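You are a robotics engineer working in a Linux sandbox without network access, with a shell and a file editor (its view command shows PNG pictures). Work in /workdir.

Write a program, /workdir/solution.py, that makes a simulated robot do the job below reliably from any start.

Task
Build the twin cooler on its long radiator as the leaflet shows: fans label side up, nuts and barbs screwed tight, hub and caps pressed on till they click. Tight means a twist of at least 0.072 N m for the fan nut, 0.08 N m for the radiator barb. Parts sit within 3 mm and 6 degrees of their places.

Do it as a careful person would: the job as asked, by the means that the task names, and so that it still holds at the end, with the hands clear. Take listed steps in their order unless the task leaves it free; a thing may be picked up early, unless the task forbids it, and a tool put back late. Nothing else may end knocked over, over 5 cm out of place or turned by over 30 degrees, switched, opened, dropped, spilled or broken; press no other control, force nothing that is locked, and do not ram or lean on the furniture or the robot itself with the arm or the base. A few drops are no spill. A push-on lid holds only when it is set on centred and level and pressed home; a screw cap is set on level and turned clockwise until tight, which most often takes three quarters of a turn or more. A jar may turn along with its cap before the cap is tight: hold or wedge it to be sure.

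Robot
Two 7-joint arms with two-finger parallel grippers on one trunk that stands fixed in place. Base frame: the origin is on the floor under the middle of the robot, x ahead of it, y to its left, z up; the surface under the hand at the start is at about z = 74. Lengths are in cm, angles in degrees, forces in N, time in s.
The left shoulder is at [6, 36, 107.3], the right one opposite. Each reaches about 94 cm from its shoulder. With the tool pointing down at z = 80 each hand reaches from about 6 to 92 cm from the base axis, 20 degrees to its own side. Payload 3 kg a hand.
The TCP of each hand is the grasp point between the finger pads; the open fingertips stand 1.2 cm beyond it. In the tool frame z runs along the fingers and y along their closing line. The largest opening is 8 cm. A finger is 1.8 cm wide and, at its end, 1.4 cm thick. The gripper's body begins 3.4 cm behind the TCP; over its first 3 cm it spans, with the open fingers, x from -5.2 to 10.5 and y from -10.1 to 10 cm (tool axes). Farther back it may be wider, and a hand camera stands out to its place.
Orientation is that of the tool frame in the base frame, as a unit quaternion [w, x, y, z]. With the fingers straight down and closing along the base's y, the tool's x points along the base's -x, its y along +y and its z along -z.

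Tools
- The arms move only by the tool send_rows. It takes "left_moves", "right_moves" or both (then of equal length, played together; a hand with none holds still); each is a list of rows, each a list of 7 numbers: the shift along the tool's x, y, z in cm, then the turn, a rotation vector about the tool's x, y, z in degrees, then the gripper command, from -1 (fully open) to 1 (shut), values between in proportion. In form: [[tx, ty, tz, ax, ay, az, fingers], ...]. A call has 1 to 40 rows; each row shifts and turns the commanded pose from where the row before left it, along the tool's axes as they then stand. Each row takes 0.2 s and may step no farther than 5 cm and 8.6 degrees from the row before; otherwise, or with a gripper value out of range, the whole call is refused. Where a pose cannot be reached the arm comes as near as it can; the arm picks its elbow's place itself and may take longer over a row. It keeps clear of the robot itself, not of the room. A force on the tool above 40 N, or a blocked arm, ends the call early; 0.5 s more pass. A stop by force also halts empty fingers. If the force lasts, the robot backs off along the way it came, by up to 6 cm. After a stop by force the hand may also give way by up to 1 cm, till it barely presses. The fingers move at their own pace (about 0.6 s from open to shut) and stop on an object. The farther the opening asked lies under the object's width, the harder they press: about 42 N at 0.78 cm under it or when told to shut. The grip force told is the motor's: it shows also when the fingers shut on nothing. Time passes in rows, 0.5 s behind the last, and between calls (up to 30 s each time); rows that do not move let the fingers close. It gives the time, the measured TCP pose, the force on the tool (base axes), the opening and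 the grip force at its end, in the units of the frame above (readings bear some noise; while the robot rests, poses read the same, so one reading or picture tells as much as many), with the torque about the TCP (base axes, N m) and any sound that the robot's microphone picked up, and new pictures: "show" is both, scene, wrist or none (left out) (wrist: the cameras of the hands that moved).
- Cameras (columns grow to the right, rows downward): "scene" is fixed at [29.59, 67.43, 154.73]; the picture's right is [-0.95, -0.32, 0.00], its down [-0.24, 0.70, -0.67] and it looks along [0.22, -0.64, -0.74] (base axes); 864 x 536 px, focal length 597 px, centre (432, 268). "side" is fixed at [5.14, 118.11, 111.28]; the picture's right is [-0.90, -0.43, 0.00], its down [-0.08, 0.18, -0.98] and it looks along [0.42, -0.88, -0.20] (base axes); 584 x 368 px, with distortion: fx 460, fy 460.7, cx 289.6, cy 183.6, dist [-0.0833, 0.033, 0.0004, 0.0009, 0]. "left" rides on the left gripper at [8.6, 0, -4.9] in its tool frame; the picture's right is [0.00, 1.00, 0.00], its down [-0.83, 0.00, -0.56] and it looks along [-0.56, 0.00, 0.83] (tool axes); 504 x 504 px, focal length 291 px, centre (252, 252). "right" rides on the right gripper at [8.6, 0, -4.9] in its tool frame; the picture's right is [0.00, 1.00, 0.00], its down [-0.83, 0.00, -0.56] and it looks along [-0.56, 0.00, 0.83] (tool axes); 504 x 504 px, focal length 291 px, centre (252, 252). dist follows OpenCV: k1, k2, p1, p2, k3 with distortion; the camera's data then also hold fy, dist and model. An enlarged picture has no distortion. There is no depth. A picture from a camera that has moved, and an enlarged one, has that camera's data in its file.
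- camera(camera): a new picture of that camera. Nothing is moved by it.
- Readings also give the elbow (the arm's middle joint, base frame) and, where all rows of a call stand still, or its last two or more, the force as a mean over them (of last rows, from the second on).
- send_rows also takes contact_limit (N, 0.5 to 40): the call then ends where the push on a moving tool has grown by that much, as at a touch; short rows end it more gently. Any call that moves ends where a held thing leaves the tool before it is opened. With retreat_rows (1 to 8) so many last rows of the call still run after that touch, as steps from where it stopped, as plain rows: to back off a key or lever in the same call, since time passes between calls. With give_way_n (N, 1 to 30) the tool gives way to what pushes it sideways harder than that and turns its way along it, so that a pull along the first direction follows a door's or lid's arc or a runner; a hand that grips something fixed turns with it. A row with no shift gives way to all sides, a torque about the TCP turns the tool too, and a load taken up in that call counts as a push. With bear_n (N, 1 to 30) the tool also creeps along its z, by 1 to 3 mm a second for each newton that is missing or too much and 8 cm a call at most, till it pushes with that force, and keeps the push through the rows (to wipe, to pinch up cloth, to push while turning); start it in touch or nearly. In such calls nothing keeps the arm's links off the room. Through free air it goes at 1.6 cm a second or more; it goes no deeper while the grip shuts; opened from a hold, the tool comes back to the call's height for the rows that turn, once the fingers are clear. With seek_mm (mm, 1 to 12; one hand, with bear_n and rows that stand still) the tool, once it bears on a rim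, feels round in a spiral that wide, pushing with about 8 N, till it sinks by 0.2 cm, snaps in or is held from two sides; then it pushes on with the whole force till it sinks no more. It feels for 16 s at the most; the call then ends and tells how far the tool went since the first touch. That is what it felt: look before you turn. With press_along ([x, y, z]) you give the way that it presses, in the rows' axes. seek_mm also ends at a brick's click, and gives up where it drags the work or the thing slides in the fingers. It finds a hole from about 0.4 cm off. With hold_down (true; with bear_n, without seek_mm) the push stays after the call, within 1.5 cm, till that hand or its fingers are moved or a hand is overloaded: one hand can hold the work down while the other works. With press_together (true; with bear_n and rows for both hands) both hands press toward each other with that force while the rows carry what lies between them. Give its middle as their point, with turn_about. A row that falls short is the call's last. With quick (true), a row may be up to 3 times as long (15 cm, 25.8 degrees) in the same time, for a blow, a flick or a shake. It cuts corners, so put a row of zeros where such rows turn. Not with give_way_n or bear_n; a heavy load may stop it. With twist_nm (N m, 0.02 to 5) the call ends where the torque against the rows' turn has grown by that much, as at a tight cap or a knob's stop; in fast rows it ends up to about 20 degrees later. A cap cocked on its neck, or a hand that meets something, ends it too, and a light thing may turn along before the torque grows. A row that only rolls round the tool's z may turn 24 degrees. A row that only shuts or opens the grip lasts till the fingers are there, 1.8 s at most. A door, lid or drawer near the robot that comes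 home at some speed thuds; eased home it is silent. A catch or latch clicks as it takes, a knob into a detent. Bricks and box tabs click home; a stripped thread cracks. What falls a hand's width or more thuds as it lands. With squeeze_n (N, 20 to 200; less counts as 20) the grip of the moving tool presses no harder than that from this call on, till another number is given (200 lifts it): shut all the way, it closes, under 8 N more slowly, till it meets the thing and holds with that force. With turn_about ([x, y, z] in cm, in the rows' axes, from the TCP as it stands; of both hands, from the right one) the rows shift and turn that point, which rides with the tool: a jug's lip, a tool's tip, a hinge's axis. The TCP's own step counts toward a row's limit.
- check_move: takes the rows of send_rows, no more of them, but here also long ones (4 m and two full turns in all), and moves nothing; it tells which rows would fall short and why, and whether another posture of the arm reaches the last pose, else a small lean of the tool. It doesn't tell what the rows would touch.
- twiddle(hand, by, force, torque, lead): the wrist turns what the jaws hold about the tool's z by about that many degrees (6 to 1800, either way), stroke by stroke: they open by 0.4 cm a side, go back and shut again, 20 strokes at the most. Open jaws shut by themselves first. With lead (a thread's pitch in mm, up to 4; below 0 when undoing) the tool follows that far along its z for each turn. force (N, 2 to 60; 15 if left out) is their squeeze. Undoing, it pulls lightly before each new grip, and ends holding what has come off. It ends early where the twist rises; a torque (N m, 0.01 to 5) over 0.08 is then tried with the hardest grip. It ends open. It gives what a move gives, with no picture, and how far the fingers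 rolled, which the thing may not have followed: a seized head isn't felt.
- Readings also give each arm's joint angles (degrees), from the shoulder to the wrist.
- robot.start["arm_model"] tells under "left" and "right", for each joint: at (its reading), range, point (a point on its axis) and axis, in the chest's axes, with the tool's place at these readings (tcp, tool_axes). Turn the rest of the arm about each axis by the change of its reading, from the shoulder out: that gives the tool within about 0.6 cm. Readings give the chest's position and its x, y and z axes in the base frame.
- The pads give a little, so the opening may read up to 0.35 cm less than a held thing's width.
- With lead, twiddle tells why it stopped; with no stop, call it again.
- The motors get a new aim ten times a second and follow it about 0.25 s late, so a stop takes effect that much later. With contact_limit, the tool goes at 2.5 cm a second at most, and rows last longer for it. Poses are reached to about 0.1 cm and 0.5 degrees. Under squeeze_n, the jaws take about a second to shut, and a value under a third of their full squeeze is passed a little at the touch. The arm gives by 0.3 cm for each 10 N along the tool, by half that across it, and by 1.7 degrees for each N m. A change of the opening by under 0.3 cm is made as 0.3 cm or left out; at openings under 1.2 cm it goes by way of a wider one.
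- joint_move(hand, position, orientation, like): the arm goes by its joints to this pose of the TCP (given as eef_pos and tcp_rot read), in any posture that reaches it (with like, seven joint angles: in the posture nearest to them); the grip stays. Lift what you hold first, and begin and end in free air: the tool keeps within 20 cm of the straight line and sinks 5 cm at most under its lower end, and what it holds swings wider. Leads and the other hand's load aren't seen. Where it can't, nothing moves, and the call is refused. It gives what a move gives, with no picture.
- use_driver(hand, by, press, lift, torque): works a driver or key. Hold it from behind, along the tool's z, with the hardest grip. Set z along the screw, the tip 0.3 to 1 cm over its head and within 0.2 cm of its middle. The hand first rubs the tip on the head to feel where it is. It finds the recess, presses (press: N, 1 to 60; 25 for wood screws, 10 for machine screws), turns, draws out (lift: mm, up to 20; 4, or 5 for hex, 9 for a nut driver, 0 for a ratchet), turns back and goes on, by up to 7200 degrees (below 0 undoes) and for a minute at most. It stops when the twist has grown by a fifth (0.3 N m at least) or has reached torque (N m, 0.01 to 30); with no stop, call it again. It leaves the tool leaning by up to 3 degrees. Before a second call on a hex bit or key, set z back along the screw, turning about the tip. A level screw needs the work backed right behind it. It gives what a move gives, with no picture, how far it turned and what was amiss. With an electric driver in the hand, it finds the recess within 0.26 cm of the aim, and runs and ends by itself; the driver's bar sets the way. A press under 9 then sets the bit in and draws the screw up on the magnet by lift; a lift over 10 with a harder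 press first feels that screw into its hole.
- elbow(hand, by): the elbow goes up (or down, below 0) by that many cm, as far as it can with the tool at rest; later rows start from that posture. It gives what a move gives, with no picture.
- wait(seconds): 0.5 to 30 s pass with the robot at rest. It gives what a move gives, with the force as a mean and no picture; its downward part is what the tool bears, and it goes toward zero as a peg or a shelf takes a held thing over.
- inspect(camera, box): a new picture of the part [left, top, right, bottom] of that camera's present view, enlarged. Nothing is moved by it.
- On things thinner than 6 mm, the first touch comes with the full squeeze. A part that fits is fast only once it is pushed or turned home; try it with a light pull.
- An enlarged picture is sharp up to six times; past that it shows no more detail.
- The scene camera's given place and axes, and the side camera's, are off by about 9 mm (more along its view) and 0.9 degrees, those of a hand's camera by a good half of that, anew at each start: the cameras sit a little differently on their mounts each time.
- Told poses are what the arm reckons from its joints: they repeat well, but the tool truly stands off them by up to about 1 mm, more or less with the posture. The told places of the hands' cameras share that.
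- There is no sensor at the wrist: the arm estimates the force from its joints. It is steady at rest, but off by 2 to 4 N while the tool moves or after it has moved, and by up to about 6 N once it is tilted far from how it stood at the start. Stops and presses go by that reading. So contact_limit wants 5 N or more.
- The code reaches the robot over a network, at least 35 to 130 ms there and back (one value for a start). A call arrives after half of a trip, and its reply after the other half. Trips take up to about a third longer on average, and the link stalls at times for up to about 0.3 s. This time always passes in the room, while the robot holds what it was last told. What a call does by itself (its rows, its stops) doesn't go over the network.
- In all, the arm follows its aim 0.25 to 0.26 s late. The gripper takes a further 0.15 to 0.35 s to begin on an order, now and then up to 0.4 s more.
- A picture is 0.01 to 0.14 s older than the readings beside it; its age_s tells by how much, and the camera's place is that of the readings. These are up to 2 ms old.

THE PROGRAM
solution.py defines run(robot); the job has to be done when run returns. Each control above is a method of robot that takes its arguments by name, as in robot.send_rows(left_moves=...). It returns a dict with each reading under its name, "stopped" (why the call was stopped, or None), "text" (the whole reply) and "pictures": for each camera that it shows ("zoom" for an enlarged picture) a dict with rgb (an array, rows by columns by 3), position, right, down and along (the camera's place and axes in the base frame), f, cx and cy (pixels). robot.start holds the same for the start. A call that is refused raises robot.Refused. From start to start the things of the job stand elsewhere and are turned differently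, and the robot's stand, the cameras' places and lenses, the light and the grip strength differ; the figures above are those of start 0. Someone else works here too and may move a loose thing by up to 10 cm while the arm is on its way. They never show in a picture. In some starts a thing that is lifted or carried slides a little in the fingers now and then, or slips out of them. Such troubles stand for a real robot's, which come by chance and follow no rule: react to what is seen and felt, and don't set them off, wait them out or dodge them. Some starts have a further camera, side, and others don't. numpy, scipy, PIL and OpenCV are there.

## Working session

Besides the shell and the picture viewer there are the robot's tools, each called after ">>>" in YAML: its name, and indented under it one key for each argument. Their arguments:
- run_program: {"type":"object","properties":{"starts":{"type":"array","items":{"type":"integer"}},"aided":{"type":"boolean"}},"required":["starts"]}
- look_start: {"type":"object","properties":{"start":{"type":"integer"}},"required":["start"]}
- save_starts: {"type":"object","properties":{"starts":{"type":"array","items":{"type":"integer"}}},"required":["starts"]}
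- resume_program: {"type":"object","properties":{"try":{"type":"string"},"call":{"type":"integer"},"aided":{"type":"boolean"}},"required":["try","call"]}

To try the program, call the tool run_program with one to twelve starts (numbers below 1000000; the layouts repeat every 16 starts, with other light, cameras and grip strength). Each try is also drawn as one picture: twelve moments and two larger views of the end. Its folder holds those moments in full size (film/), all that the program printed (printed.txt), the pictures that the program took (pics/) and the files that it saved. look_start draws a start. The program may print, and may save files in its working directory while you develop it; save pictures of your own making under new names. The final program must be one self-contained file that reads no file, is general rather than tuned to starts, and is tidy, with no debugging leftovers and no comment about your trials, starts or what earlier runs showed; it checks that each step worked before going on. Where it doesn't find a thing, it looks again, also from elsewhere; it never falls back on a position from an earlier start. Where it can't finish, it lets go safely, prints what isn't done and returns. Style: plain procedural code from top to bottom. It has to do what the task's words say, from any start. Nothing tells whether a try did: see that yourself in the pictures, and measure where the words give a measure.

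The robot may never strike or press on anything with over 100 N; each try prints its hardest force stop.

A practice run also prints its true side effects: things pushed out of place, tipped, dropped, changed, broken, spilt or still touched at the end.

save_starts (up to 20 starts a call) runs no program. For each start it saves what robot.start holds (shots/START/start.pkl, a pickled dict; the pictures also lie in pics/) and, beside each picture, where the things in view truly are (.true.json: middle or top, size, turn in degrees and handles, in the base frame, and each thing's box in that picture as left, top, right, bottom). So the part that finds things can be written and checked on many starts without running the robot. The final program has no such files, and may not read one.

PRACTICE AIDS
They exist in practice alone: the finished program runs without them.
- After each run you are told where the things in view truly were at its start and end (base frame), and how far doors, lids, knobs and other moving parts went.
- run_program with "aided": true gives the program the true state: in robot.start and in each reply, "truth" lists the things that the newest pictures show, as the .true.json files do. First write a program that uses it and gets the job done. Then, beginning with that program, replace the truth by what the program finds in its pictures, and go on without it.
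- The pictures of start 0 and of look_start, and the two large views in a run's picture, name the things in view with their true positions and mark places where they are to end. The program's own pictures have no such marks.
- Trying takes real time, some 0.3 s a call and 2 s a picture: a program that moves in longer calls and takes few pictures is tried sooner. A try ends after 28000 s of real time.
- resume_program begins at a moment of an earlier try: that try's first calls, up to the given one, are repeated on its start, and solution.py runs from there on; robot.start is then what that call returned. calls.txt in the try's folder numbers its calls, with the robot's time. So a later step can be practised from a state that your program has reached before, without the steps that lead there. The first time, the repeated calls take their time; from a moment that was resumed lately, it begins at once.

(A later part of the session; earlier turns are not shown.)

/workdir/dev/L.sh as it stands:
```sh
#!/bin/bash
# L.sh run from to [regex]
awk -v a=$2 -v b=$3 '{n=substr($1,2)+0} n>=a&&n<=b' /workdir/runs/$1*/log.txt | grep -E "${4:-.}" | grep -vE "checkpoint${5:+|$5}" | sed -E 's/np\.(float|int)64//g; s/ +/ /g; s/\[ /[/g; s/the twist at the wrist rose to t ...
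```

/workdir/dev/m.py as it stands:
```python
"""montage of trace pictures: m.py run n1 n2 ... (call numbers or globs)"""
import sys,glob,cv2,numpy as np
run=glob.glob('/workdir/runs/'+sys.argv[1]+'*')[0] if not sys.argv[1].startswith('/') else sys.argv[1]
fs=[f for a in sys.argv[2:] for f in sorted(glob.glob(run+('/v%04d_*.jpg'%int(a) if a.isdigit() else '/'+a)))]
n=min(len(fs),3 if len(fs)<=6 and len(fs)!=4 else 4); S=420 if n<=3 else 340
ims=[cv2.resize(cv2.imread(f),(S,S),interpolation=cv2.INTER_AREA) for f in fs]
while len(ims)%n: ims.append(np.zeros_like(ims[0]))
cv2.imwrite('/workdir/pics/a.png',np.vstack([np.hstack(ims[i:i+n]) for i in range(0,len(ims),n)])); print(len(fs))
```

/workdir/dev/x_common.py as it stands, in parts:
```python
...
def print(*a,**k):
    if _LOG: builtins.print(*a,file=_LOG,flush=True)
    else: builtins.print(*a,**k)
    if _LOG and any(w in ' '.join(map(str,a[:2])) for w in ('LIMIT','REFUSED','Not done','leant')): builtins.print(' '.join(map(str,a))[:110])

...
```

```bash
cd /workdir; tail -25 /tmp/mon.txt | tr '\n' ';'; for s in 118 112 120 122 114; do echo; echo == $s; W=170 dev/L.sh 023_start$s 50 999 'SETBACK|DROP|near|truth|ELBOW|HARD|REFUSED|NOT ARR|plan|fitted|sought|refind|study'; done
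```

```text
00:04 531 0.08;00:06 534 0.02;00:08 535 0.01;00:10 538 0.05;00:12 541 0.02;00:14 543 0.05;00:16 347 0.05;00:18 361 0.22;00:20 387 0.03;00:22 360 0.06;00:24 334 0.05;00:26 368 1.69;00:28 348 0.59;00:30 312 0.10;00:32 1436 0.54;00:34 2388 2.33;00:36 2391 1.11;00:38 2391 0.83;00:40 2399 0.91;00:42 2402 1.18;00:44 2180 1.48;00:46 1755 1.14;00:48 1567 0.71;00:50 937 0.35;00:52 421 0.30;
== 118
[59] study shroud 0.72 [37.26 4.00 73.95] 0.00
[59] plan shroud ['left', 'right'] right ('right', 'fit', 0, (0.15))
[76] DROP shroud [56.17 -8.72 85.5 ] [([50.5, -8.1, 79.9], [12.0, 11.9, 1.0], -5.0), ([33.5, -12.6, 74.5], [12.0, 11.9, 1.0], -131.0)]
[76] SETBACK the shroud slipped out
[85] truth [([50.5, -8.1, 79.9], [12.0, 11.9, 1.0], -5.0), ([33.5, -12.6, 74.5], [12.0, 11.9, 1.0], -131.0)]
[85] near shroud [50.41 -7.96 76.53] [(0.36, [53.0, -8.2, 79.8], 37), (0.33, [53.5, -13.3, 76.5], 36), (0.32, [50.2, -7.8, 79.7], 16)]
[87] study shroud 0.84 [51.4 -8.19 74.00] 0.00
[87] plan shroud ['left', 'right'] right None
[89] study shroud 0.81 [33.53 -12.51 73.96] 0.00
[89] plan shroud ['left', 'right'] right ('right', 'shift', (1), (4.22))
[113] study shroud 0.71 [33.97 -8.04 73.95 ] 0.00
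[113] plan shroud ['left', 'right'] left ('left', 'fit', 0, (0.55))
[181] SETBACK the shroud did not go on
[196] study shroud 0.73 [69.81 23.86 73.99] 0.00
[196] plan shroud ['left', 'right'] left ('left', 'fit', 0, (-1.0))
[240] SETBACK the radiator is not where it was
[256] study shroud 0.73 [69.94 33.72 73.86] 0.01
[256] plan shroud ['left', 'right'] left ('left', 'fit', 0, (-1.0))
[283] refind [0.13 0.15 0.17 0.16 0.19 0.15] [-15.13 2.80 0.12 0.08 0.15 -0.77]
[285] refind [0.13 0.15 0.17 0.16 0.19 0.15 0.07 0.17 0.14 0.08 0.13 0.13] [-15.13 2.80 0.12 0.08 0.15 -0.77]
[287] refind [0.13 0.15 0.17 0.16 0.19 0.15 0.07 0.17 0.14 0.08 0.13 0.13 0.12 0.15 0.15 0.14 0.14 0.17] [-15.13 2.80 0.12 0.08 0.15 -0.77]
[287] SETBACK the radiator was not found
[300] study shroud 0.76 [69.85 49.98 73.93] 0.00
[300] plan shroud ['left', 'right'] left ('left', 'fit', 0, (-1.0))
[326] refind [0.15 0.16 0.17 0.18 0.14 0.17] [-12.73 6.31 0.08 0.06 0.15 -20.75]
[328] refind [0.15 0.16 0.17 0.18 0.14 0.17 0.13 0.14 0.17 0.07 0.13 0.14 ] [-12.73 6.31 0.08 0.06 0.15 -20.75]
[330] refind [0.15 0.16 0.17 0.18 0.14 0.17 0.13 0.14 0.17 0.07 0.13 0.14 0.12 0.15 0.14 0.14 0.14 0.12] [-12.73 6.31 0.08 0.06 0.15 -20.75]
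[330] SETBACK the radiator was not found
[343] study shroud 0.8 [71.83 35.99 73.92] 0.00
[343] plan shroud ['left', 'right'] left ('left', 'fit', 0, (-1.0))
[369] refind [0.16 0.18 0.15 0.12 0.14 0.18] [-15.24 2.59 0.09 0.08 0.14 -1.48]
[371] refind [0.16 0.18 0.15 0.12 0.14 0.18 0.12 0.14 0.14 0.13 0.07 0.14] [-15.24 2.59 0.09 0.08 0.14 -1.48]
[373] refind [0.16 0.18 0.15 0.12 0.14 0.18 0.12 0.14 0.14 0.13 0.07 0.14 0.12 0.15 0.15 0.15 0.17 0.15] [-15.24 2.59 0.09 0.08 0.14 -1.48]
[373] SETBACK the radiator was not found
[386] study shroud 0.76 [69.84 23.91 73.94] 0.01
[386] plan shroud ['left', 'right'] left ('left', 'fit', 0, (-1.0))
[412] refind [0.18 0.19 0.18 0.17 0.16 0.16] [-13.73 3.86 0.10 0.07 0.14 -9.44]
[414] refind [0.18 0.19 0.18 0.17 0.16 0.16 0.13 0.12 0.16 0.19 0.16 0.10] [-14.90 13.34 0.10 0.14 0.10 44.42]
[416] refind [0.18 0.19 0.18 0.17 0.16 0.16 0.13 0.12 0.16 0.19 0.16 0.10 0.13 0.16 0.17 0.17 0.15 0.17] [-14.90 13.34 0.10 0.14 0.10 44.42]
[416] SETBACK the radiator was not found
[429] study shroud 0.74 [67.97 46.01 73.92] 0.00
[429] plan shroud ['left', 'right'] left ('left', 'fit', 0, (-1.0))
[456] refind [0.15 0.18 0.18 0.14 0.17 0.15] [-13.45 3.90 0.10 0.08 0.15 -11.44]
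[458] refind [0.15 0.18 0.18 0.14 0.17 0.15 0.13 0.16 0.11 0.12 0.14 0.15 ] [-13.45 3.90 0.10 0.08 0.15 -11.44]
[460] refind [0.15 0.18 0.18 0.14 0.17 0.15 0.13 0.16 0.11 0.12 0.14 0.15 0.11 0.16 0.15 0.15 0.16 0.15] [-13.45 3.90 0.10 0.08 0.15 -11.44]
[460] SETBACK the radiator was not found

== 112
[57] study shroud 0.73 [44.66 -13.58 73.88] 0.00
[57] plan shroud ['left', 'right'] left ('left', 'fit', 0, (-0.93))
[75] DROP shroud [58.23 -12.38 85.25] [([44.3, 0.3, 74.5], [12.0, 11.9, 1.0], -93.0), ([54.0, -16.3, 76.4], [12.0, 11.9, 1.0], -48.0)]
[75] SETBACK the shroud slipped out
[84] truth [([44.3, 0.3, 74.5], [12.0, 11.9, 1.0], -93.0), ([54.0, -16.3, 76.4], [12.0, 11.9, 1.0], -48.0)]
[84] near shroud [54.06 -16.41 74. ] [(0.51, [54.0, -16.2, 76.2], 13), (0.51, [54.0, -16.2, 76.2], 13), (0.28, [63.0, -15.1, 80.2], 31)]
[86] study shroud 0.62 [54.16 -16.23 75.70] 13.52
[86] plan shroud ['left', 'right'] left ('left', 'fit', 0, (-0.4))
[127] fitted shroud 0.80 [-0.03 -0.03 -0.07 -0.04 -0.06 -0.22]
[131] study fan 0.81 [60.90 17.37 73.94] 0.01
[131] plan fan ['left', 'right'] right ('right', 'fit', 0, (-1.0))
[148] DROP fan [65.79 -11.09 86.95] [([66.0, -11.6, 81.6], [12.0, 11.9, 2.5], -97.0), ([60.3, -33.3, 75.2], [12.0, 11.9, 2.5], -90.0)]
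[148] SETBACK the fan slipped out
[157] truth [([66.0, -11.6, 81.6], [12.0, 11.9, 2.5], -97.0), ([60.3, -33.3, 75.2], [12.0, 11.9, 2.5], -90.0)]
[157] near fan [65.79 -11.05 76.46] [(0.58, [66.0, -11.6, 81.6], 19), (0.18, [66.3, 0.2, 77.2], 15), (0.14, [66.2, -4.4, 80.1], 34)]
[159] study fan 0.62 [65.89 -11.27 80.34 ] 18.70
[159] plan fan ['left', 'right'] right ('right', 'fit', 0, (-0.69))
[197] fitted fan 0.74 [0.00 -0.04 -0.02 -0.28 -0.03 -0.11]
[201] study guard 0.5 [42.88 14.40 73.99] 0.00
[201] plan guard ['left', 'right'] right ('right', 'fit', 0, (0.12))
[220] DROP guard [62.91 -10.11 85.89] [([62.9, -10.1, 81.6], [11.7, 11.5, 1.5], 113.0), ([45.0, -31.8, 74.7], [11.7, 11.5, 1.5], -85.0)]
[220] SETBACK the guard slipped out
[229] truth [([62.9, -10.1, 81.6], [11.7, 11.5, 1.5], 113.0), ([45.0, -31.8, 74.7], [11.7, 11.5, 1.5], -85.0)]
[229] near guard [62.89 -10.12 80.45] [(0.29, [67.1, -1.3, 75.6], 35), (0.27, [62.9, -9.3, 79.3], 28), (0.25, [64.4, -19.3, 77.7], 33)]
[233] study guard 0.59 [44.99 -31.73 73.95] 0.00
[233] plan guard ['left', 'right'] left ('left', 'fit', 0, (0.96))
[237] SETBACK the guard is not where it was
[247] truth [([62.9, -10.1, 81.6], [11.7, 11.5, 1.5], 113.0), ([42.9, -22.7, 74.7], [11.7, 11.5, 1.5], -92.0)]
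[247] near guard [44.99 -31.73 74. ] [((0.29), [43.1, -22.8, 75.1], 4), ((0.29), [42.9, -22.5, 74.5], 7), ((0.26), [42.7, -22.5, 74.7], 18)]
[251] study guard 0.54 [42.89 -22.61 73.94] 0.00
[251] plan guard ['left', 'right'] left ('left', 'fit', 0, (0.42))
[266] NOT ARRIVED left [-0.09 -0.02 6.93 0.20 -0.09 -0.09] [0.0, -0.1, -0.5] ['time: 295.5', "left joints allow a turn about the tool's z of: [250.0, -130.0]", 'stopped i
[266] SETBACK the guard slipped out
[276] truth [([62.9, -10.1, 81.6], [11.7, 11.5, 1.5], 113.0), ([42.9, -22.8, 74.7], [11.7, 11.5, 1.5], -92.0)]
[276] near guard [43.00 -22.75 74. ] [((0.28), [43.0, -22.8, 75.2], 5), ((0.17), [43.3, -24.8, 75.2], 37), ((0.16), [44.7, -22.4, 76.8], 30)]
[280] study guard 0.54 [42.87 -22.65 73.94] 0.00
[280] plan guard ['left', 'right'] left ('left', 'fit', 0, (0.43))
[358] SETBACK the guard did not go on
[374] study guard 0.57 [47.93 -15.94 73.93] 0.00
[374] plan guard ['left', 'right'] left ('left', 'fit', 0, (-0.71))
[452] SETBACK the guard did not go on
[468] study guard 0.55 [48.01 -15.89 73.93] 0.00
[468] plan guard ['left', 'right'] left ('left', 'fit', 0, (-0.73))

== 120
[58] study shroud 0.74 [37.79 -10.05 73.90] 0.01
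[58] plan shroud ['left', 'right'] left ('left', 'fit', 0, (0.19))
[74] DROP shroud [52.99 -16.48 85.52] [([51.0, -10.9, 79.8], [12.0, 11.9, 1.0], -69.0), ([39.1, -26.6, 74.5], [12.0, 11.9, 1.0], -96.0)]
[74] SETBACK the shroud slipped out
[83] truth [([51.0, -10.9, 79.8], [12.0, 11.9, 1.0], -69.0), ([39.1, -26.6, 74.5], [12.0, 11.9, 1.0], -96.0)]
[83] near shroud [50.93 -11.06 76.5 ] [(0.59, [50.9, -10.9, 79.5], 23), (0.31, [53.9, -11.0, 74.5], 14), (0.28, [54.7, -22.0, 76.6], 46)]
[86] study shroud 0.66 [50.96 -11.07 79.23] 22.75
[86] plan shroud ['left', 'right'] right ('right', 'fit', 0, (-0.63))
[124] fitted shroud 0.71 [-0.00 0.00 -0.01 -0.25 0.1 0.32]
[127] study fan 0.79 [57.88 5.21 73.92] 0.01
[127] plan fan ['left', 'right'] right ('right', 'fit', 0, (-0.95))
[146] DROP fan [57.2 -3.15 86.84] [([56.9, -2.6, 78.2], [12.0, 11.9, 2.5], 21.0), ([57.8, -42.8, 75.2], [12.0, 11.9, 2.5], -21.0)]
[146] SETBACK the fan slipped out
[155] truth [([56.9, -2.6, 78.2], [12.0, 11.9, 2.5], 21.0), ([57.8, -42.8, 75.2], [12.0, 11.9, 2.5], -21.0)]
[155] near fan [57.24 -3.18 74. ] [(0.59, [56.7, -2.6, 78.2], 23), (0.3, [54.3, -11.8, 76.8], 0), (0.26, [56.7, -2.3, 78.0], 8)]
[157] study fan 0.64 [56.7 -3.14 76.96] 22.13
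[157] plan fan ['left', 'right'] right ('right', 'fit', 0, (-0.81))
[201] fitted fan 0.74 [0.04 -0.07 0. -0.10 0.33 0.22]
[205] study guard 0.45 [37.37 7.23 73.95] 0.00
[205] plan guard ['left', 'right'] right ('right', 'fit', 0, (0.65))
[224] DROP guard [48.18 -2.71 85.78] [([48.4, -1.5, 78.3], [11.7, 11.5, 1.5], 168.0), ([41.3, -43.0, 74.7], [11.7, 11.5, 1.5], -94.0)]
[224] SETBACK the guard slipped out
[233] truth [([48.4, -1.5, 78.3], [11.7, 11.5, 1.5], 168.0), ([41.3, -43.0, 74.7], [11.7, 11.5, 1.5], -94.0)]
[233] near guard [48.21 -2.76 74. ] [(0.26, [53.7, -9.0, 76.0], 43), (0.21, [48.4, -1.5, 76.5], 31), (0.2, [48.9, -1.3, 75.3], 30)]
[235] study guard 0.54 [41.17 -42.98 73.97] 0.01
[235] plan guard ['left', 'right'] right ('right', 'shift', (1), (4.58))
[264] study guard 0.19 [40.12 1.91 74.30] 8.07
[264] SETBACK the guard is not where it was
[272] truth [([48.2, -1.3, 78.6], [11.7, 11.5, 1.5], 177.0), ([39.9, 2.0, 76.1], [11.7, 11.5, 1.5], -44.0)]
[272] near guard [39.97 2.08 74. ] [((0.25), [48.0, -1.3, 79.3], 36), ((0.23), [48.1, -1.4, 78.7], 27), ((0.19), [49.7, -2.4, 75.2], 10)]
[274] study guard 0.23 [48.78 -1.35 74.50] 13.70
[274] SETBACK the guard is not where it was
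[282] truth [([48.2, -1.3, 78.6], [11.7, 11.5, 1.5], 177.0), ([39.9, 2.0, 76.1], [11.7, 11.5, 1.5], -44.0)]
[282] near guard [47.98 -1.25 74. ] [((0.2), [55.4, -8.9, 77.0], 39), ((0.18), [54.8, -5.3, 77.6], 36), ((0.17), [47.4, -2.4, 73.2], 15)]
[284] study guard 0.60 [55.26 -8.17 74.06] 8.03
[284] plan guard ['left', 'right'] right None
[286] study guard 0.13 [54.07 -8.43 75.83] 47.51
[286] SETBACK the guard is not where it was
[294] truth [([48.2, -1.3, 78.6], [11.7, 11.5, 1.5], 177.0), ([39.9, 2.0, 76.1], [11.7, 11.5, 1.5], -44.0)]
[294] near guard [53.70 -8.99 80.42 ] [((0.22), [54.3, -11.9, 80.9], 1), ((0.21), [56.4, -7.7, 71.6], 31), ((0.19), [57.9, -12.8, 79.0], 48)]
[297] study guard 0.18 [54.35 -11.97 79.97] 0.36
[297] SETBACK the guard is not where it was
[305] truth [([48.2, -1.3, 78.6], [11.7, 11.5, 1.5], 177.0), ([39.9, 2.0, 76.1], [11.7, 11.5, 1.5], -44.0)]
[305] near guard [54.33 -11.91 80.41] [((0.27), [52.1, -20.8, 76.8], 40), ((0.25), [57.7, -21.5, 77.4], 43), ((0.25), [53.7, -24.2, 77.0], 46)]
[308] study guard 0.29 [54.33 -21.79 74. ] 0.0
[308] SETBACK the guard is not where it was
[316] truth [([48.2, -1.3, 78.6], [11.7, 11.5, 1.5], 177.0), ([39.9, 2.0, 76.1], [11.7, 11.5, 1.5], -44.0)]
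[316] near guard [52.14 -20.75 76.51] [((0.26), [56.5, -24.2, 77.3], 35), ((0.26), [56.2, -23.2, 77.5], 37), ((0.25), [54.9, -24.6, 78.5], 36)]
[318] study guard 0.19 [56.02 -24.28 76.69] 34.59
[318] SETBACK the guard is not where it was
[326] truth [([48.2, -1.3, 78.6], [11.7, 11.5, 1.5], 177.0), ([39.9, 2.0, 76.1], [11.7, 11.5, 1.5], -44.0)]
[326] near guard [56.48 -24.20 76.51] [((0.24), [55.1, -22.1, 76.1], 36), ((0.23), [59.1, -27.9, 77.0], 47), ((0.23), [59.2, -25.5, 75.7], 38)]
[328] study guard 0.19 [54.68 -22.06 75.37] 32.84
[328] SETBACK the guard is not where it was

== 122
[59] study shroud 0.76 [38.48 2.86 73.94] 0.00
[59] plan shroud ['left', 'right'] right ('right', 'fit', 0, (-0.29))
[76] DROP shroud [60.49 -7.14 85.55] [([54.6, -7.2, 79.7], [12.0, 11.9, 1.0], -96.0), ([37.4, -12.6, 74.5], [12.0, 11.9, 1.0], -81.0)]
[76] SETBACK the shroud slipped out
[85] truth [([54.6, -7.2, 79.7], [12.0, 11.9, 1.0], -96.0), ([37.4, -12.6, 74.5], [12.0, 11.9, 1.0], -81.0)]
[85] near shroud [54.70 -6.70 76.45] [(0.57, [54.6, -7.1, 79.7], 23), (0.35, [58.0, -12.6, 75.4], 32), (0.34, [59.2, 2.7, 78.4], 37)]
[88] study shroud 0.67 [54.74 -7.00 79.07] 22.26
[88] plan shroud ['left', 'right'] left ('left', 'fit', 0, (-0.79))
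[129] fitted shroud 0.77 [-0.05 -0.04 -0.08 0.06 0.23 -0.09]
[133] study fan 0.82 [59.18 -28.62 73.97] 0.00
[133] plan fan ['left', 'right'] right ('right', 'fit', 0, (-0.29))
[151] DROP fan [58.95 -17.98 86.67] [([59.4, 22.0, 75.2], [12.0, 11.9, 2.5], 32.0), ([62.6, -19.2, 77.8], [12.0, 11.9, 2.5], -136.0)]
[151] SETBACK the fan slipped out
[160] truth [([59.4, 22.0, 75.2], [12.0, 11.9, 2.5], 32.0), ([62.6, -19.2, 77.8], [12.0, 11.9, 2.5], -136.0)]
[160] near fan [58.96 -18.02 76.92] [(0.58, [62.5, -19.1, 77.8], 23), (0.31, [56.8, -8.7, 76.7], 0), (0.18, [62.9, -19.6, 77.0], 14)]
[162] study fan 0.62 [62.13 -18.77 76.55] 22.08
[162] plan fan ['left', 'right'] right ('right', 'fit', 0, (-0.77))
[203] fitted fan 0.74 [0.06 -0.01 -0.04 -0.01 -0.21 -0.12]
[208] study guard 0.39 [37.71 19.66 73.92] 0.00
[208] plan guard ['left', 'right'] left ('left', 'shift', (1), (4.52))
[237] study guard 0.44 [39.95 16.07 73.98] 0.00
[237] plan guard ['left', 'right'] right ('right', 'fit', 0, (0.68))
[256] DROP guard [51.03 3.13 85.72] [([50.3, 3.9, 78.2], [11.7, 11.5, 1.5], 74.0), ([37.8, -27.6, 74.7], [11.7, 11.5, 1.5], -89.0)]
[256] SETBACK the guard slipped out
[265] truth [([50.3, 3.9, 78.2], [11.7, 11.5, 1.5], 74.0), ([37.8, -27.6, 74.7], [11.7, 11.5, 1.5], -89.0)]
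[265] near guard [51.07 3.04 74. ] [(0.24, [59.5, 0.1, 78.8], 39), (0.22, [57.5, -0.3, 80.4], 38), (0.22, [58.2, 2.9, 82.2], 40)]
[267] study guard 0.55 [37.75 -27.53 73.99] 0.00
[267] plan guard ['left', 'right'] right ('right', 'shift', (1), (4.87))
[292] study guard 0.62 [55.90 -27.94 73.99] 0.00
[292] plan guard ['left', 'right'] right ('right', 'fit', 0, (-0.09))
[337] fitted guard 0.57 [-0.06 -0.01 0.01 0.01 0.30 -0.15 ]

== 114
[58] study shroud 0.69 [33.58 2.77 73.96] 0.01
[58] plan shroud ['left', 'right'] right ('right', 'fit', 0, (0.85))
[75] DROP shroud [52.39 -5.1 85.42] [([46.7, -6.3, 77.5], [12.0, 11.9, 1.0], -169.0), ([34.2, -23.7, 74.5], [12.0, 11.9, 1.0], -90.0)]
[75] SETBACK the shroud slipped out
[84] truth [([46.7, -6.3, 77.5], [12.0, 11.9, 1.0], -169.0), ([34.2, -23.7, 74.5], [12.0, 11.9, 1.0], -90.0)]
[84] near shroud [46.70 -6.23 76.55] [(0.51, [46.7, -6.2, 77.5], 1), (0.37, [51.1, 3.8, 76.6], 32), (0.3, [49.1, -6.9, 73.7], 34)]
[87] study shroud 0.69 [46.68 -6.33 76.90] 0.28
[87] plan shroud ['left', 'right'] left ('left', 'fit', 0, (-0.86))
[128] fitted shroud 0.78 [-0.02 0.00 -0.06 0.01 -0.13 0.06 ]
[132] study fan 0.79 [52.12 20.95 74. ] 0.02
[132] plan fan ['left', 'right'] right ('right', 'fit', 0, (-1.0))
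[151] DROP fan [53.54 5.75 87.15] [([53.5, 5.8, 81.8], [12.0, 11.9, 2.5], -42.0), ([67.7, -41.2, 75.2], [12.0, 11.9, 2.5], 175.0)]
[151] SETBACK the fan slipped out
[160] truth [([53.5, 5.8, 81.8], [12.0, 11.9, 2.5], -42.0), ([67.7, -41.2, 75.2], [12.0, 11.9, 2.5], 175.0)]
[160] near fan [53.58 5.72 76.54 ] [(0.45, [53.5, 5.9, 81.9], 28), (0.15, [49.6, 2.6, 76.2], 11), (0.15, [48.6, -4.5, 79.3], 36)]
[162] study fan 0.53 [54.11 5.82 80.69] 27.79
[162] plan fan ['left', 'right'] right ('right', 'fit', 0, (0.33))
[206] fitted fan 0.72 [-0.05 -0.00 -0.02 0.15 0.16 -0.08]
[211] study guard 0.66 [48.99 -26.75 73.94] 0.00
[211] plan guard ['left', 'right'] left ('left', 'fit', 0, (-0.34))
[230] DROP guard [50.23 -15.54 86.01] [([34.7, 22.2, 74.7], [11.7, 11.5, 1.5], -92.0), ([50.8, -19.1, 78.0], [11.7, 11.5, 1.5], -177.0)]
[230] SETBACK the guard slipped out
[239] truth [([34.7, 22.2, 74.7], [11.7, 11.5, 1.5], -92.0), ([50.8, -19.1, 78.0], [11.7, 11.5, 1.5], -177.0)]
[239] near guard [50.29 -15.48 76.97] [(0.33, [50.8, -19.1, 77.9], 36), (0.26, [48.4, -11.3, 76.7], 29), (0.25, [50.6, -13.2, 74.6], 15)]
[243] study guard 0.45 [50.84 -18.64 77.46] 36.63
[243] plan guard ['left', 'right'] right ('right', 'fit', 0, (-0.23))
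[272] refind [0.65 0.65 0.65 0.65 0.65 0.65] [0.08 0.01 -0.07 0.11 -0.15 0.09]
[303] fitted guard 0.57 [-0.02 -0.09 0.08 -0.88 0.39 0.13]
```

```bash
cd /workdir && for s in 113 115 117 119 121; do echo; echo == $s; W=140 dev/L.sh 023_start$s 50 999 'SETBACK|DROP|near|ELBOW|HARD|REFUSED|NOT ARR|plan|sought|refind|OFFSET|set on|pressed' | sed -E "s/\['left', 'right'\]/LR/; s/, \[[0-9.]+, [0-9.]+, [0-9.]+\], -?[0-9.]+\)/)/g"; done
```

```text
== 113
[64] plan hub LR left ('left', 'turn', (1), (5.08))
[80] DROP hub [74.94 31.7 87.05] [([80.5, 34.8, 74.8])]
[80] SETBACK the hub slipped out
[89] near hub [74.77 31.69 74. ] [(0.63), (0.63), (0.43)]
[97] plan hub LR left ('left', 'turn', (1), (5.08))
[103] SETBACK the fingers did not get down beside the hub
[114] plan hub LR left ('left', 'shift', (2), (7.24))
[142] plan hub LR left ('left', 'turn', (1), (4.93))
[149] SETBACK the fingers did not get down beside the hub
[160] plan hub LR left ('left', 'shift', (2), (7.39))
[187] plan hub LR left ('left', 'turn', (1), (3.51))
[215] plan hub LR left ('left', 'fit', 0, (-0.88))
[241] OFFSET [0.12 0.15 0. ]
[243] set on hub 0.71 False [0.6, -0.1, -0.4]
[244] sought 0.20 [-0.13 -0.29 0.20 -0.34 -0.19 -0.18] ['the left tool went since the first touch: [-0.19, -0.25, -0.01]']
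[246] pressed True 0.08 [0.4, 0.0, -0.3]
[258] plan nut LR left ('left', 'fit', 0, (-1.0))
[274] DROP nut [64.42 1.34 85.75] [([65.0, 29.5, 74.8]), ([41.3, 18.9, 74.8]), ([47.7, 28.
[274] SETBACK the nut slipped out
[283] near nut [64.44 1.33 76.78] [(0.61), (0.35), (0.25, [61.7, -1.6, 77.3], 90)]
[291] plan nut LR left ('left', 'shift', (2), (8.81))
[318] plan nut LR left ('left', 'fit', 0, (-0.56))
[353] plan cap LR right ('right', 'shift', (2), (7.24))
[381] plan cap LR right ('right', 'turn', (1), (5.55))
[409] plan cap LR right ('right', 'fit', 0, (-1.0))
[425] DROP cap [66.3 -20.45 85.87] [([39.9, -30.6, 74.6]), ([66.3, -20.5, 77.7])]
[425] SETBACK the cap slipped out
[434] near cap [66.33 -20.56 76.48] [(0.61, [66.3, -20.5, 77.6], 177)]
[442] plan cap LR left ('left', 'turn', (2), (7.78))
[470] plan cap LR left ('left', 'turn', (2), (7.35))

== 115
[63] plan cap LR right ('right', 'shift', (2), (8.37))
[89] plan cap LR right ('right', 'shift', (2), (7.96))
[116] plan cap LR right ('right', 'turn', (1), (4.07))
[143] plan cap LR right ('right', 'turn', (2), (8.5))
[171] plan cap LR right ('right', 'shift', (2), (8.53))
[186] DROP cap [37.23 -3.51 85.47] [([36.9, -3.6, 74.6]), ([39.6, -46.7, 74.6])]
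[186] SETBACK the cap slipped out
[195] near cap [37.02 -3.50 75. ] [(0.69, [36.8, -3.6, 74.6], 91)]
[202] plan cap LR right ('right', 'turn', (1), (5.23))
[229] plan cap LR right ('right', 'fit', 0, (-0.45))
[263] plan barb LR right ('right', 'turn', (1), (5.06))
[292] plan barb LR right ('right', 'fit', 0, (-0.7))
[308] DROP barb [57.23 -20.94 85.8 ] [([55.7, -47.4, 75.0]), ([58.2, -23.0, 75.8])]
[308] SETBACK the barb slipped out
[317] near barb [57.26 -20.92 76.5 ] [(0.36, [50.7, -12.6, 77.5], 90), (0.3, [55.2, -16.9, 78.4], 0), (0.29, [57.9, -23.3, 77.5], 90)]
[323] plan barb LR left ('left', 'pry', (2), (11.29))
[326] SETBACK the barb is not where it was
[335] near barb [49.87 -12.97 76.55] [((0.36), [56.0, -26.0, 77.5], 90), ((0.34), [57.7, -22.5, 77.5], 90), ((0.34), [56.0, -26.0, 77.5], 90
[339] SETBACK the barb is not where it was
[347] near barb [55.99 -25.97 76.5 ] [((0.31), [57.1, -13.3, 77.5], 90), ((0.3), [56.4, -13.8, 77.6], 90), ((0.27), [58.2, -23.1, 77.5], 90)
[352] plan barb LR left ('left', 'shift', (2), (8.0))
[360] SETBACK the barb was not gripped
[368] plan barb LR right ('right', 'turn', (1), (4.7))
[375] SETBACK the barb was not gripped
[383] plan barb LR left ('left', 'shift', (2), (11.0))
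[390] SETBACK the barb was not gripped
[396] plan barb LR left ('left', 'turn', (1), (5.91))
[403] SETBACK the barb was not gripped
[410] plan barb LR left ('left', 'shift', (2), (9.5))
[417] SETBACK the barb was not gripped

== 117
[65] plan hub LR left ('left', 'turn', (1), (5.1))
[93] plan hub LR left ('left', 'fit', 0, (-0.91))
[109] DROP hub [64.56 8.53 85.53] [([64.6, 8.5, 75.0])]
[109] SETBACK the hub slipped out
[118] near hub [64.51 8.53 74. ] [(0.84), (0.46), (0.45)]
[127] plan hub LR right ('right', 'pry', (1), (7.03))
[154] plan hub LR right ('right', 'fit', 0, (-1.0))
[181] OFFSET [-0.15 -0.12 0. ]
[183] set on hub 0.80 False [1.3, 1.1, -1.1]
[184] sought 0.16 [0.29 -0.05 0.16 0.26 0.17 -0.14] ['the right tool went since the first touch: [0.16, -0.17, -0.48]']
[186] pressed True 0.07 [-1.2, -0.2, 2.5]
[198] plan nut LR right ('right', 'fit', 0, (-1.0))
[213] DROP nut [57.98 4.36 86.07] [([30.7, -6.9, 74.8]), ([58.0, 4.3, 74.8]), ([75.6, 6.4, 74
[213] SETBACK the nut slipped out
[222] near nut [58.01 4.27 74. ] [(0.56), (0.3), (0.3, [61.8, -5.7, 77.6], 83)]
[230] plan nut LR right ('right', 'fit', 0, (-0.9))
[265] SETBACK the cap is not where it was
[276] near cap [32.58 -55.10 74. ] [((0.48), [40.1, -59.7, 74.7], 90)]
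[287] plan cap LR right ('right', 'shift', (2), (10.37))
[317] plan cap LR right ('right', 'turn', (1), (4.66))
[345] plan cap LR right ('right', 'fit', 0, (-0.96))
[361] DROP cap [54.85 -16.1 87.36] [([68.7, -50.5, 74.6]), ([54.9, -16.0, 77.7])]
[361] SETBACK the cap slipped out
[370] near cap [54.79 -16.01 76.48] [((0.6), [54.9, -16.1, 77.6], 177)]
[378] plan cap LR left ('left', 'turn', (2), (8.74))
[406] plan cap LR left ('left', 'turn', (1), (3.96))
[435] plan cap LR left ('left', 'fit', 0, (-0.91))

== 119
[63] plan cap LR right ('right', 'shift', (2), (9.26))
[92] plan cap LR right ('right', 'turn', (1), (4.08))
[121] plan cap LR right ('right', 'fit', 0, (-0.63))
[137] DROP cap [61.79 -22.21 85.85] [([53.9, -60.1, 74.6]), ([77.2, -31.1, 74.6])]
[137] SETBACK the cap slipped out
[146] near cap [61.79 -22.21 76.51] [(0.67, [61.8, -22.2, 77.6], 177)]
[151] plan cap LR right ('right', 'fit', 0, (-0.63))
[182] plan barb ['right'] right ('right', 'shift', (2), (9.87))
[197] DROP barb [59.06 -52.54 84.88] [([48.7, -63.7, 75.0]), ([58.6, -45.0, 75.0])]
[197] SETBACK the barb slipped out
[206] near barb [58.84 -52.52 74. ] [(0.45, [48.8, -40.4, 75.5], 90), (0.36, [68.1, -55.0, 75.5], 170), (0.29, [53.5, -43.2, 75.5], 90)]
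[214] SETBACK the barb is not where it was
[223] near barb [48.80 -40.41 74.49 ] [((0.62), [61.3, -31.8, 78.6], 168), ((0.51), [58.6, -45.0, 75.0], 90), ((0.49), [61.2, -28.9, 78.1], 
[227] plan barb ['right'] right ('right', 'shift', (2), (9.98))
[234] SETBACK the barb was not gripped
[241] plan barb ['right'] right ('right', 'shift', (2), (10.24))
[249] SETBACK the barb was not gripped
[256] plan barb ['right'] right ('right', 'shift', (2), (8.68))
[262] SETBACK the fingers did not get down beside the barb
[269] plan barb ['right'] right ('right', 'shift', (2), (8.33))
[277] SETBACK the barb was not gripped
[284] plan barb ['right'] right ('right', 'shift', (2), (10.06))
[291] SETBACK the barb was not gripped
[299] plan barb ['right'] right ('right', 'pry', (2), (11.53))
[310] NOT ARRIVED right [0.00 -0.00 -0.09 -0.47 -0.16 0.04] [0.0, 1.2, 2.0] ['time: 438.6', "right joints allow a turn about the tool's z of
[310] SETBACK the barb slipped out

== 121
[65] plan hub ['right'] left ('left', 'shift', (2), (7.94))
[92] plan hub ['right'] right ('right', 'turn', (1), (5.01))
[109] DROP hub [51.31 3.64 87.26] [([57.3, 1.6, 75.4])]
[109] SETBACK the hub slipped out
[118] near hub [50.97 3.62 74. ] [(0.62), (0.62), (0.48)]
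[126] plan hub ['right'] right ('right', 'shift', (2), (8.19))
[153] plan hub ['right'] right ('right', 'turn', (1), (4.5))
[160] SETBACK the fingers did not get down beside the hub
[169] plan hub ['right'] right ('right', 'turn', (1), (4.54))
[198] plan hub ['right'] right ('right', 'fit', 0, (-0.83))
[224] OFFSET [-0.17 -0.09 0. ]
[226] set on hub 0.77 False [-1.1, 0.3, 2.7]
[227] NOT ARRIVED right [-0.02 -0.06 0.75 -0.23 -0.10 0.34] [-0.2, 1.6, 2.6] ['time: 301.9', "right joints allow a turn about the tool's z o
[227] sought 0.02 [-0.02 0.04 0.02 -0.21 -0.15 0.10] ['the right tool went since the first touch: [-0.08, 0.02, -0.69]', 'heard: snap', 'sto
[239] plan nut ['right'] right ('right', 'fit', 0, (-1.0))
[255] DROP nut [71.55 -8.03 85.87] [([51.9, 27.7, 74.8]), ([67.6, 38.5, 74.8]), ([71.6, -8.
[255] SETBACK the nut slipped out
[264] near nut [71.54 -8.12 76.58 ] [(0.53), (0.52, [84.2, -1.9, 74.9], 90), (0.36)]
[272] plan nut ['right'] right ('right', 'fit', 0, (-0.06))
[306] plan cap ['right'] right ('right', 'turn', (1), (3.59))
[334] plan cap ['right'] right ('right', 'fit', 0, (-0.72))
[350] DROP cap [74.96 -14.24 85.86] [([81.5, -22.0, 74.6]), ([75.0, -14.3, 77.7])]
[350] SETBACK the cap slipped out
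[359] near cap [74.97 -14.23 77.00] [(0.84, [74.9, -14.2, 77.7], 0), (0.15, [75.8, -15.6, 74.6], 90)]
[363] plan cap ['right'] right ('right', 'pry', (1), (9.39))
[366] SETBACK -1.35 is not a number from -1 to 1
[367] SETBACK -1.35 is not a number from -1 to 1
[368] SETBACK -1.35 is not a number from -1 to 1
[369] SETBACK -1.35 is not a number from -1 to 1
[377] plan cap ['right'] left None
[386] plan cap ['right'] right ('right', 'turn', (1), (4.27))
[414] plan cap ['right'] right ('right', 'fit', 0, (-0.28))
```

```bash
cd /workdir && for d in runs/02[23]_start* runs/01[89]_start*; do [ -f $d/log.txt ] || continue; python3 - $d <<'E'
import sys,re
L=open(sys.argv[1]+'/log.txt').read().split('\n'); n=0; out=[]; last=None
for i,l in enumerate(L):
    if ' shut ' in l: n+=1; last=int(l[1:l.index(']')])
    if 'slipped out' in l and 'DROP' not in L[i-1]: out.append((n,l.split()[3],int(l[1:l.index(']')])-last))
    if 'not where' in l: out.append(('moved?',n,l.split()[3]))
print(sys.argv[1][5:],n,out[:8])
E
done; W=200 dev/L.sh 023_start118 113 200 '.' 'grip|radiator [0-9]' | head -40
```

```text
022_start17 12 [(1, 'barb', 5), (11, 'shroud', 8), ('moved?', 12, 'shroud'), ('moved?', 12, 'shroud'), ('moved?', 12, 'shroud'), ('moved?', 12, 'shroud'), ('moved?', 12, 'shroud')]
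022_start18 5 []
022_start19 13 [(12, 'barb', 6)]
022_start20 3 [('moved?', 3, 'barb')]
022_start22 37 []
022_start23 9 [(1, 'barb', 4), (6, 'barb', 6), ('moved?', 9, 'hub')]
023_start112 8 [('moved?', 5, 'guard'), (6, 'guard', 8)]
023_start113 12 []
023_start114 6 []
023_start115 14 [('moved?', 9, 'barb'), ('moved?', 9, 'barb')]
023_start117 12 [('moved?', 6, 'cap')]
023_start118 9 [('moved?', 4, 'radiator')]
023_start119 10 [('moved?', 5, 'barb'), (10, 'barb', 4)]
023_start120 6 [('moved?', 6, 'guard'), ('moved?', 6, 'guard'), ('moved?', 6, 'guard'), ('moved?', 6, 'guard'), ('moved?', 6, 'guard'), ('moved?', 6, 'guard'), ('moved?', 6, 'guard')]
023_start121 11 []
023_start122 8 []
019_start14 8 [('moved?', 0, 'shroud')]
019_start15 8 []
019_start5 7 [('moved?', 4, 'nut')]
019_start8 6 [('moved?', 2, 'guard')]
[113] study shroud 0.71 [33.97 -8.04 73.95 ] 0.00
[113] plan shroud ['left', 'right'] left ('left', 'fit', 0, (0.55))
[116] hover fit [35.94 -2.74 75.32 -20.45 0.00 -0.00] 0.72 [0.01 0.00 -0.04 -0.03 0.04 0.02]
[119] shut 0.2 0.25 [-0.01 0.01 -0.03]
[134] way left [57.79 -9.83 78.27 -90.16 0.09 0.01] 10
[145] set on shroud 2.50 False [2.2, -1.3, 0.8]
[157] set on shroud 3.05 False [1.3, 0.3, 2.2]
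[169] set on shroud 2.81 False [1.4, -0.1, 2.7]
[181] set on shroud 2.15 False [1.0, -0.4, 2.3]
[181] SETBACK the shroud did not go on
[190] set [75.50 22.93 77.55 -100. -1.16 0.25] False [-0.3, -0.6, 1.7] 0.69
[196] study shroud 0.73 [69.81 23.86 73.99] 0.00
[196] plan shroud ['left', 'right'] left ('left', 'fit', 0, (-1.0))
[200] hover fit [75.37 22.86 75.34 -100.15 -0.00 0.00] 0.72 [-0.00 -0.00 -0.05 0.01 0.03 0.02]
```

```bash
cd /workdir && W=200 dev/L.sh 023_start113 92 216 'hover|SETB|study|shut|set '; W=200 dev/L.sh 023_start121 150 200 'hover|SETB|study|shut|set '; python3 dev/m.py 023_start113 97 101 142 147 187 191
```

```text
[97] study hub 0.66 [81.35 34.33 74.66] 89.96
[97] study hub 0.66 [81.35 34.33 74.66] 89.96
[101] hover turn [79.70 35.14 75.52 -26.43 -31. 0.02] 0.85 [-0.03 -0.01 -0.03 0.04 -0.07 0.05]
[103] SETBACK the fingers did not get down beside the hub
[114] study hub 0.61 [81.33 34.32 74.64] 89.98
[114] study hub 0.61 [81.33 34.32 74.64] 89.98
[119] hover shift [80.43 34.76 75.32 63.75 0. 0. ] 0.81 [-0.00 0.00 -0.03 0.08 -0.05 0.00]
[122] shut 1.93 2.0 [0.02 -0.00 -0.03]
[130] set [69.97 47.94 75.31 60. 0.07 0.24 ] False [1.1, -1.0, -1.1] 89.63
[142] study hub 0.74 [70.81 47.49 74.66] 90.1
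[142] study hub 0.74 [70.81 47.49 74.66] 90.1
[147] hover turn [69.22 48.41 75.51 -29.94 -31. -0.02] 0.85 [0.00 -0.01 -0.04 0.03 -0.06 0.00]
[149] SETBACK the fingers did not get down beside the hub
[160] study hub 0.62 [70.81 47.50 74.73] 90.00
[160] study hub 0.62 [70.81 47.50 74.73] 90.00
[164] hover shift [69.94 47.99 75.32 60.34 0. 0. ] 0.82 [0.03 0.00 -0.03 -0.08 0.01 0.01]
[167] shut 1.93 2.0 [0.00 0.01 0.04]
[175] set [69.96 50.00 75.35 -20. 0.09 -0.09] False [1.6, -0.8, -0.1] 89.92
[187] study hub 0.67 [69.65 49.07 74.66] 90.00
[187] study hub 0.67 [69.65 49.07 74.66] 90.00
[191] hover turn [70.27 50.80 75.51 -109.71 -31. -0.08] 0.81 [-0.00 -0.02 -0.04 -0.09 -0.12 -0.01]
[194] shut 4.32 4.4 [-0.01 -0.03 -0.01]
[203] set [70.09 49.46 76.16 -80. 47. -0.57] False [2.0, 0.0, -0.5] 10.45
[215] study hub 0.75 [69.97 49.66 73.86] 0.02
[215] study hub 0.75 [69.97 49.66 73.86] 0.02
[153] study hub 0.63 [70.40 -29.06 74.84] 89.98
[153] study hub 0.63 [70.40 -29.06 74.84] 89.98
[158] hover turn [69.77 -30.84 75.54 -109.33 41. -0.04 ] 0.85 [0.07 -0.02 -0.05 -0.14 0.03 -0.02]
[160] SETBACK the fingers did not get down beside the hub
[169] study hub 0.75 [70.41 -28.98 74.75] 90.00
[169] study hub 0.75 [70.41 -28.98 74.75] 90.00
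[174] hover turn [69.81 -30.67 75.51 70.58 -25. 0.04] 0.84 [-0.02 0.06 -0.03 0.04 -0.06 -0.10]
[177] shut 4.33 4.4 [0.00 -0.05 0.01]
[186] set [70.22 -29.59 76.25 60. 47. -0.27] False [-1.3, 3.2, 2.3] 18.50
[198] study hub 0.63 [70.04 -29.79 74.05] 0.03
[198] study hub 0.63 [70.04 -29.79 74.05] 0.03
9
```

```bash
cd /workdir && sed -n '102,105p;148,150p;193,194p' runs/023_start113/calls.txt | cut -c1-330; sed -n '159,161p;175,177p' runs/023_start121/calls.txt | cut -c1-330; grep -n "did not get down" -B3 runs/02[2]*/log.txt runs/019*/log.txt | cut -c1-200 | head
```

```text
102 123.5 s send_rows
103 124.8 s send_rows
104 128.9 s send_rows
105 130.4 s send_rows
148 195.7 s send_rows
149 197.0 s send_rows
150 201.1 s send_rows
193 264.8 s send_rows
194 266.5 s send_rows
159 212.1 s send_rows
160 213.5 s send_rows
161 217.6 s send_rows
175 240.2 s send_rows
176 241.3 s send_rows
177 242.5 s send_rows
runs/022_start22/log.txt-135-[303] study hub 0.687 [61.264 21.321 74.718] 89.986
runs/022_start22/log.txt-136-[303] plan hub ['left', 'right'] left ('left', 'turn', np.int64(1), np.float64(3.52))
runs/022_start22/log.txt-137-[307] hover turn [  62.658   22.516   75.52  -139.39   -31.       0.037] 0.848 [ 0.02   0.075 -0.048 -0.024 -0.091  0.038]
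runs/022_start22/log.txt:138:[309] SETBACK the fingers did not get down beside the hub
```

View /workdir/pics/a.png

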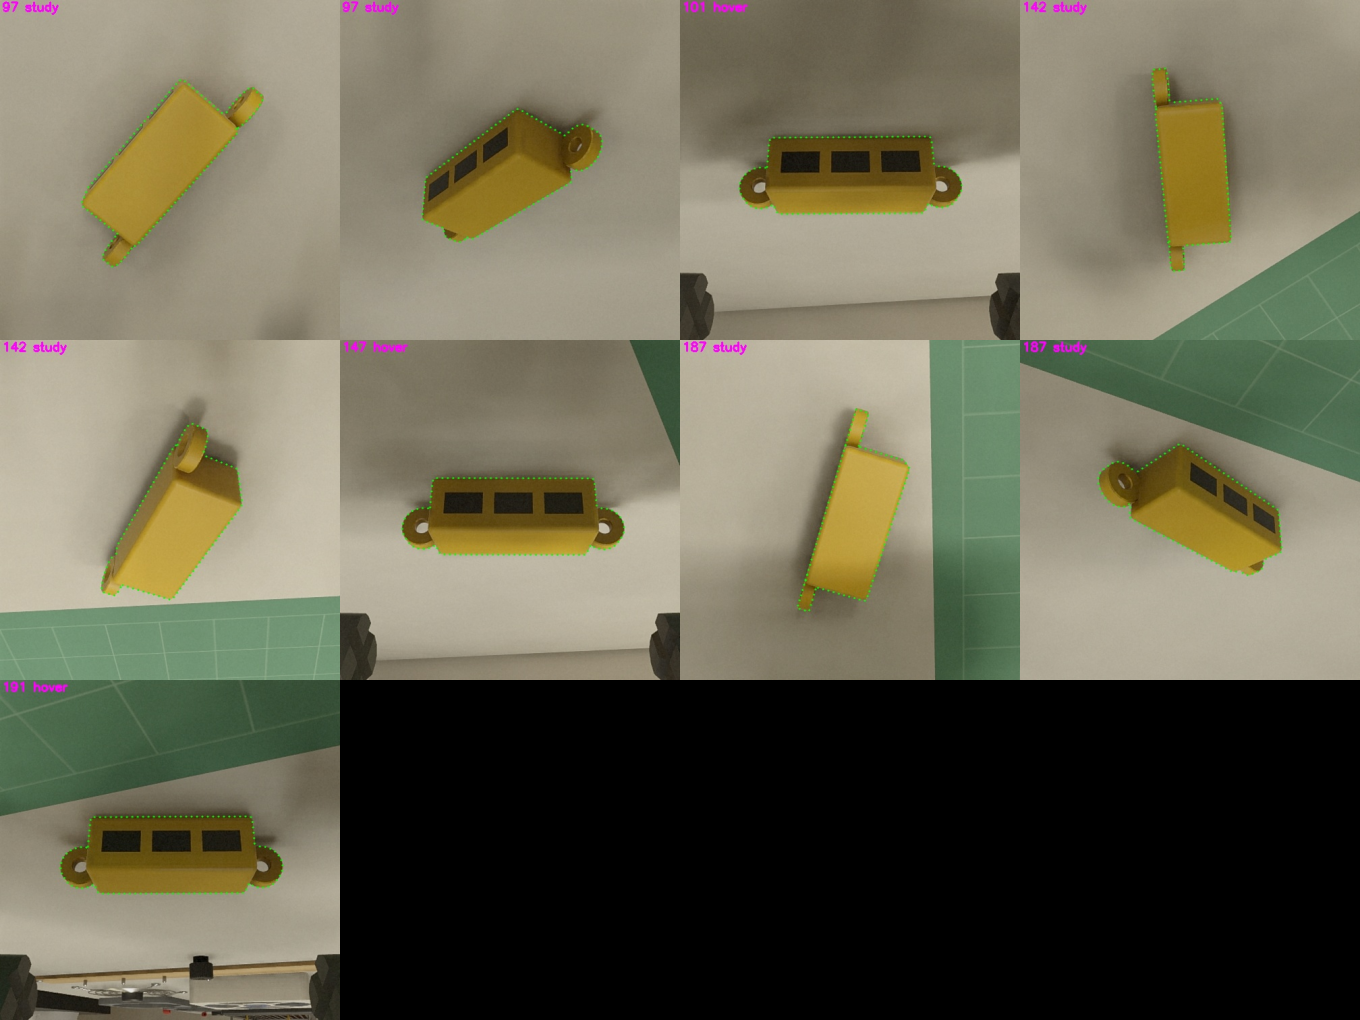

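```bash
cd /workdir && W=170 dev/L.sh 023_start118 200 256 '.' | head -30; ls runs/023_start118/film | head -20
```

```text
[200] hover fit [75.37 22.86 75.34 -100.15 -0.00 0.00] 0.72 [-0.00 -0.00 -0.05 0.01 0.03 0.02]
[203] shut 0.2 0.25 [-0.03 -0.02 0.03]
[207] grip shroud 0.70 [0.00 0.02 0.01 -0.11 -0.26 -0.01] 0.30
[214] grip shroud 0.66 [-0.02 -0.04 0.00 -0.32 -0.00 0.04] 0.2
[219] radiator 5 0.54 [0.00 -0.01 -0.03 -0.00 -0.11 -0.01] 73.92
[219] way left [57.85 -10.17 78.31 -91.31 0.33 -0.18] 10
[223] grip shroud 0.73 [0.02 0.04 -0.01 0.03 0.03 -0.01] 0.09
[228] radiator 5 0.54 [0.01 0.01 0.00 0. -0.02 -0.00] 73.93
[230] set on shroud 2.57 False [0.2, 1.5, -1.0]
[235] grip shroud 0.29 [0.13 -0.00 0.34 -1.92 0.79 -0.46] 2.77
[240] radiator 5 0.24 [0.23 -0.03 0.09 0.05 0.23 -0.12] 74.03
[240] SETBACK the radiator is not where it was
[249] grip shroud 0.05 [-0.05 -0.01 0.01 -0.11 -0.55 -0.64] 1.01
[250] set [75.75 34.90 75.74 -80. -0.49 -2.31] False [-0.8, 1.8, 4.8] 1.29
[256] study shroud 0.73 [69.94 33.72 73.86] 0.01
[256] plan shroud ['left', 'right'] left ('left', 'fit', 0, (-1.0))
00_0s.png
01_26s.png
02_64s.png
03_83s.png
04_106s.png
05_135s.png
06_179s.png
07_227s.png
08_289s.png
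09_358s.png
10_448s.png
11_542s.png
```

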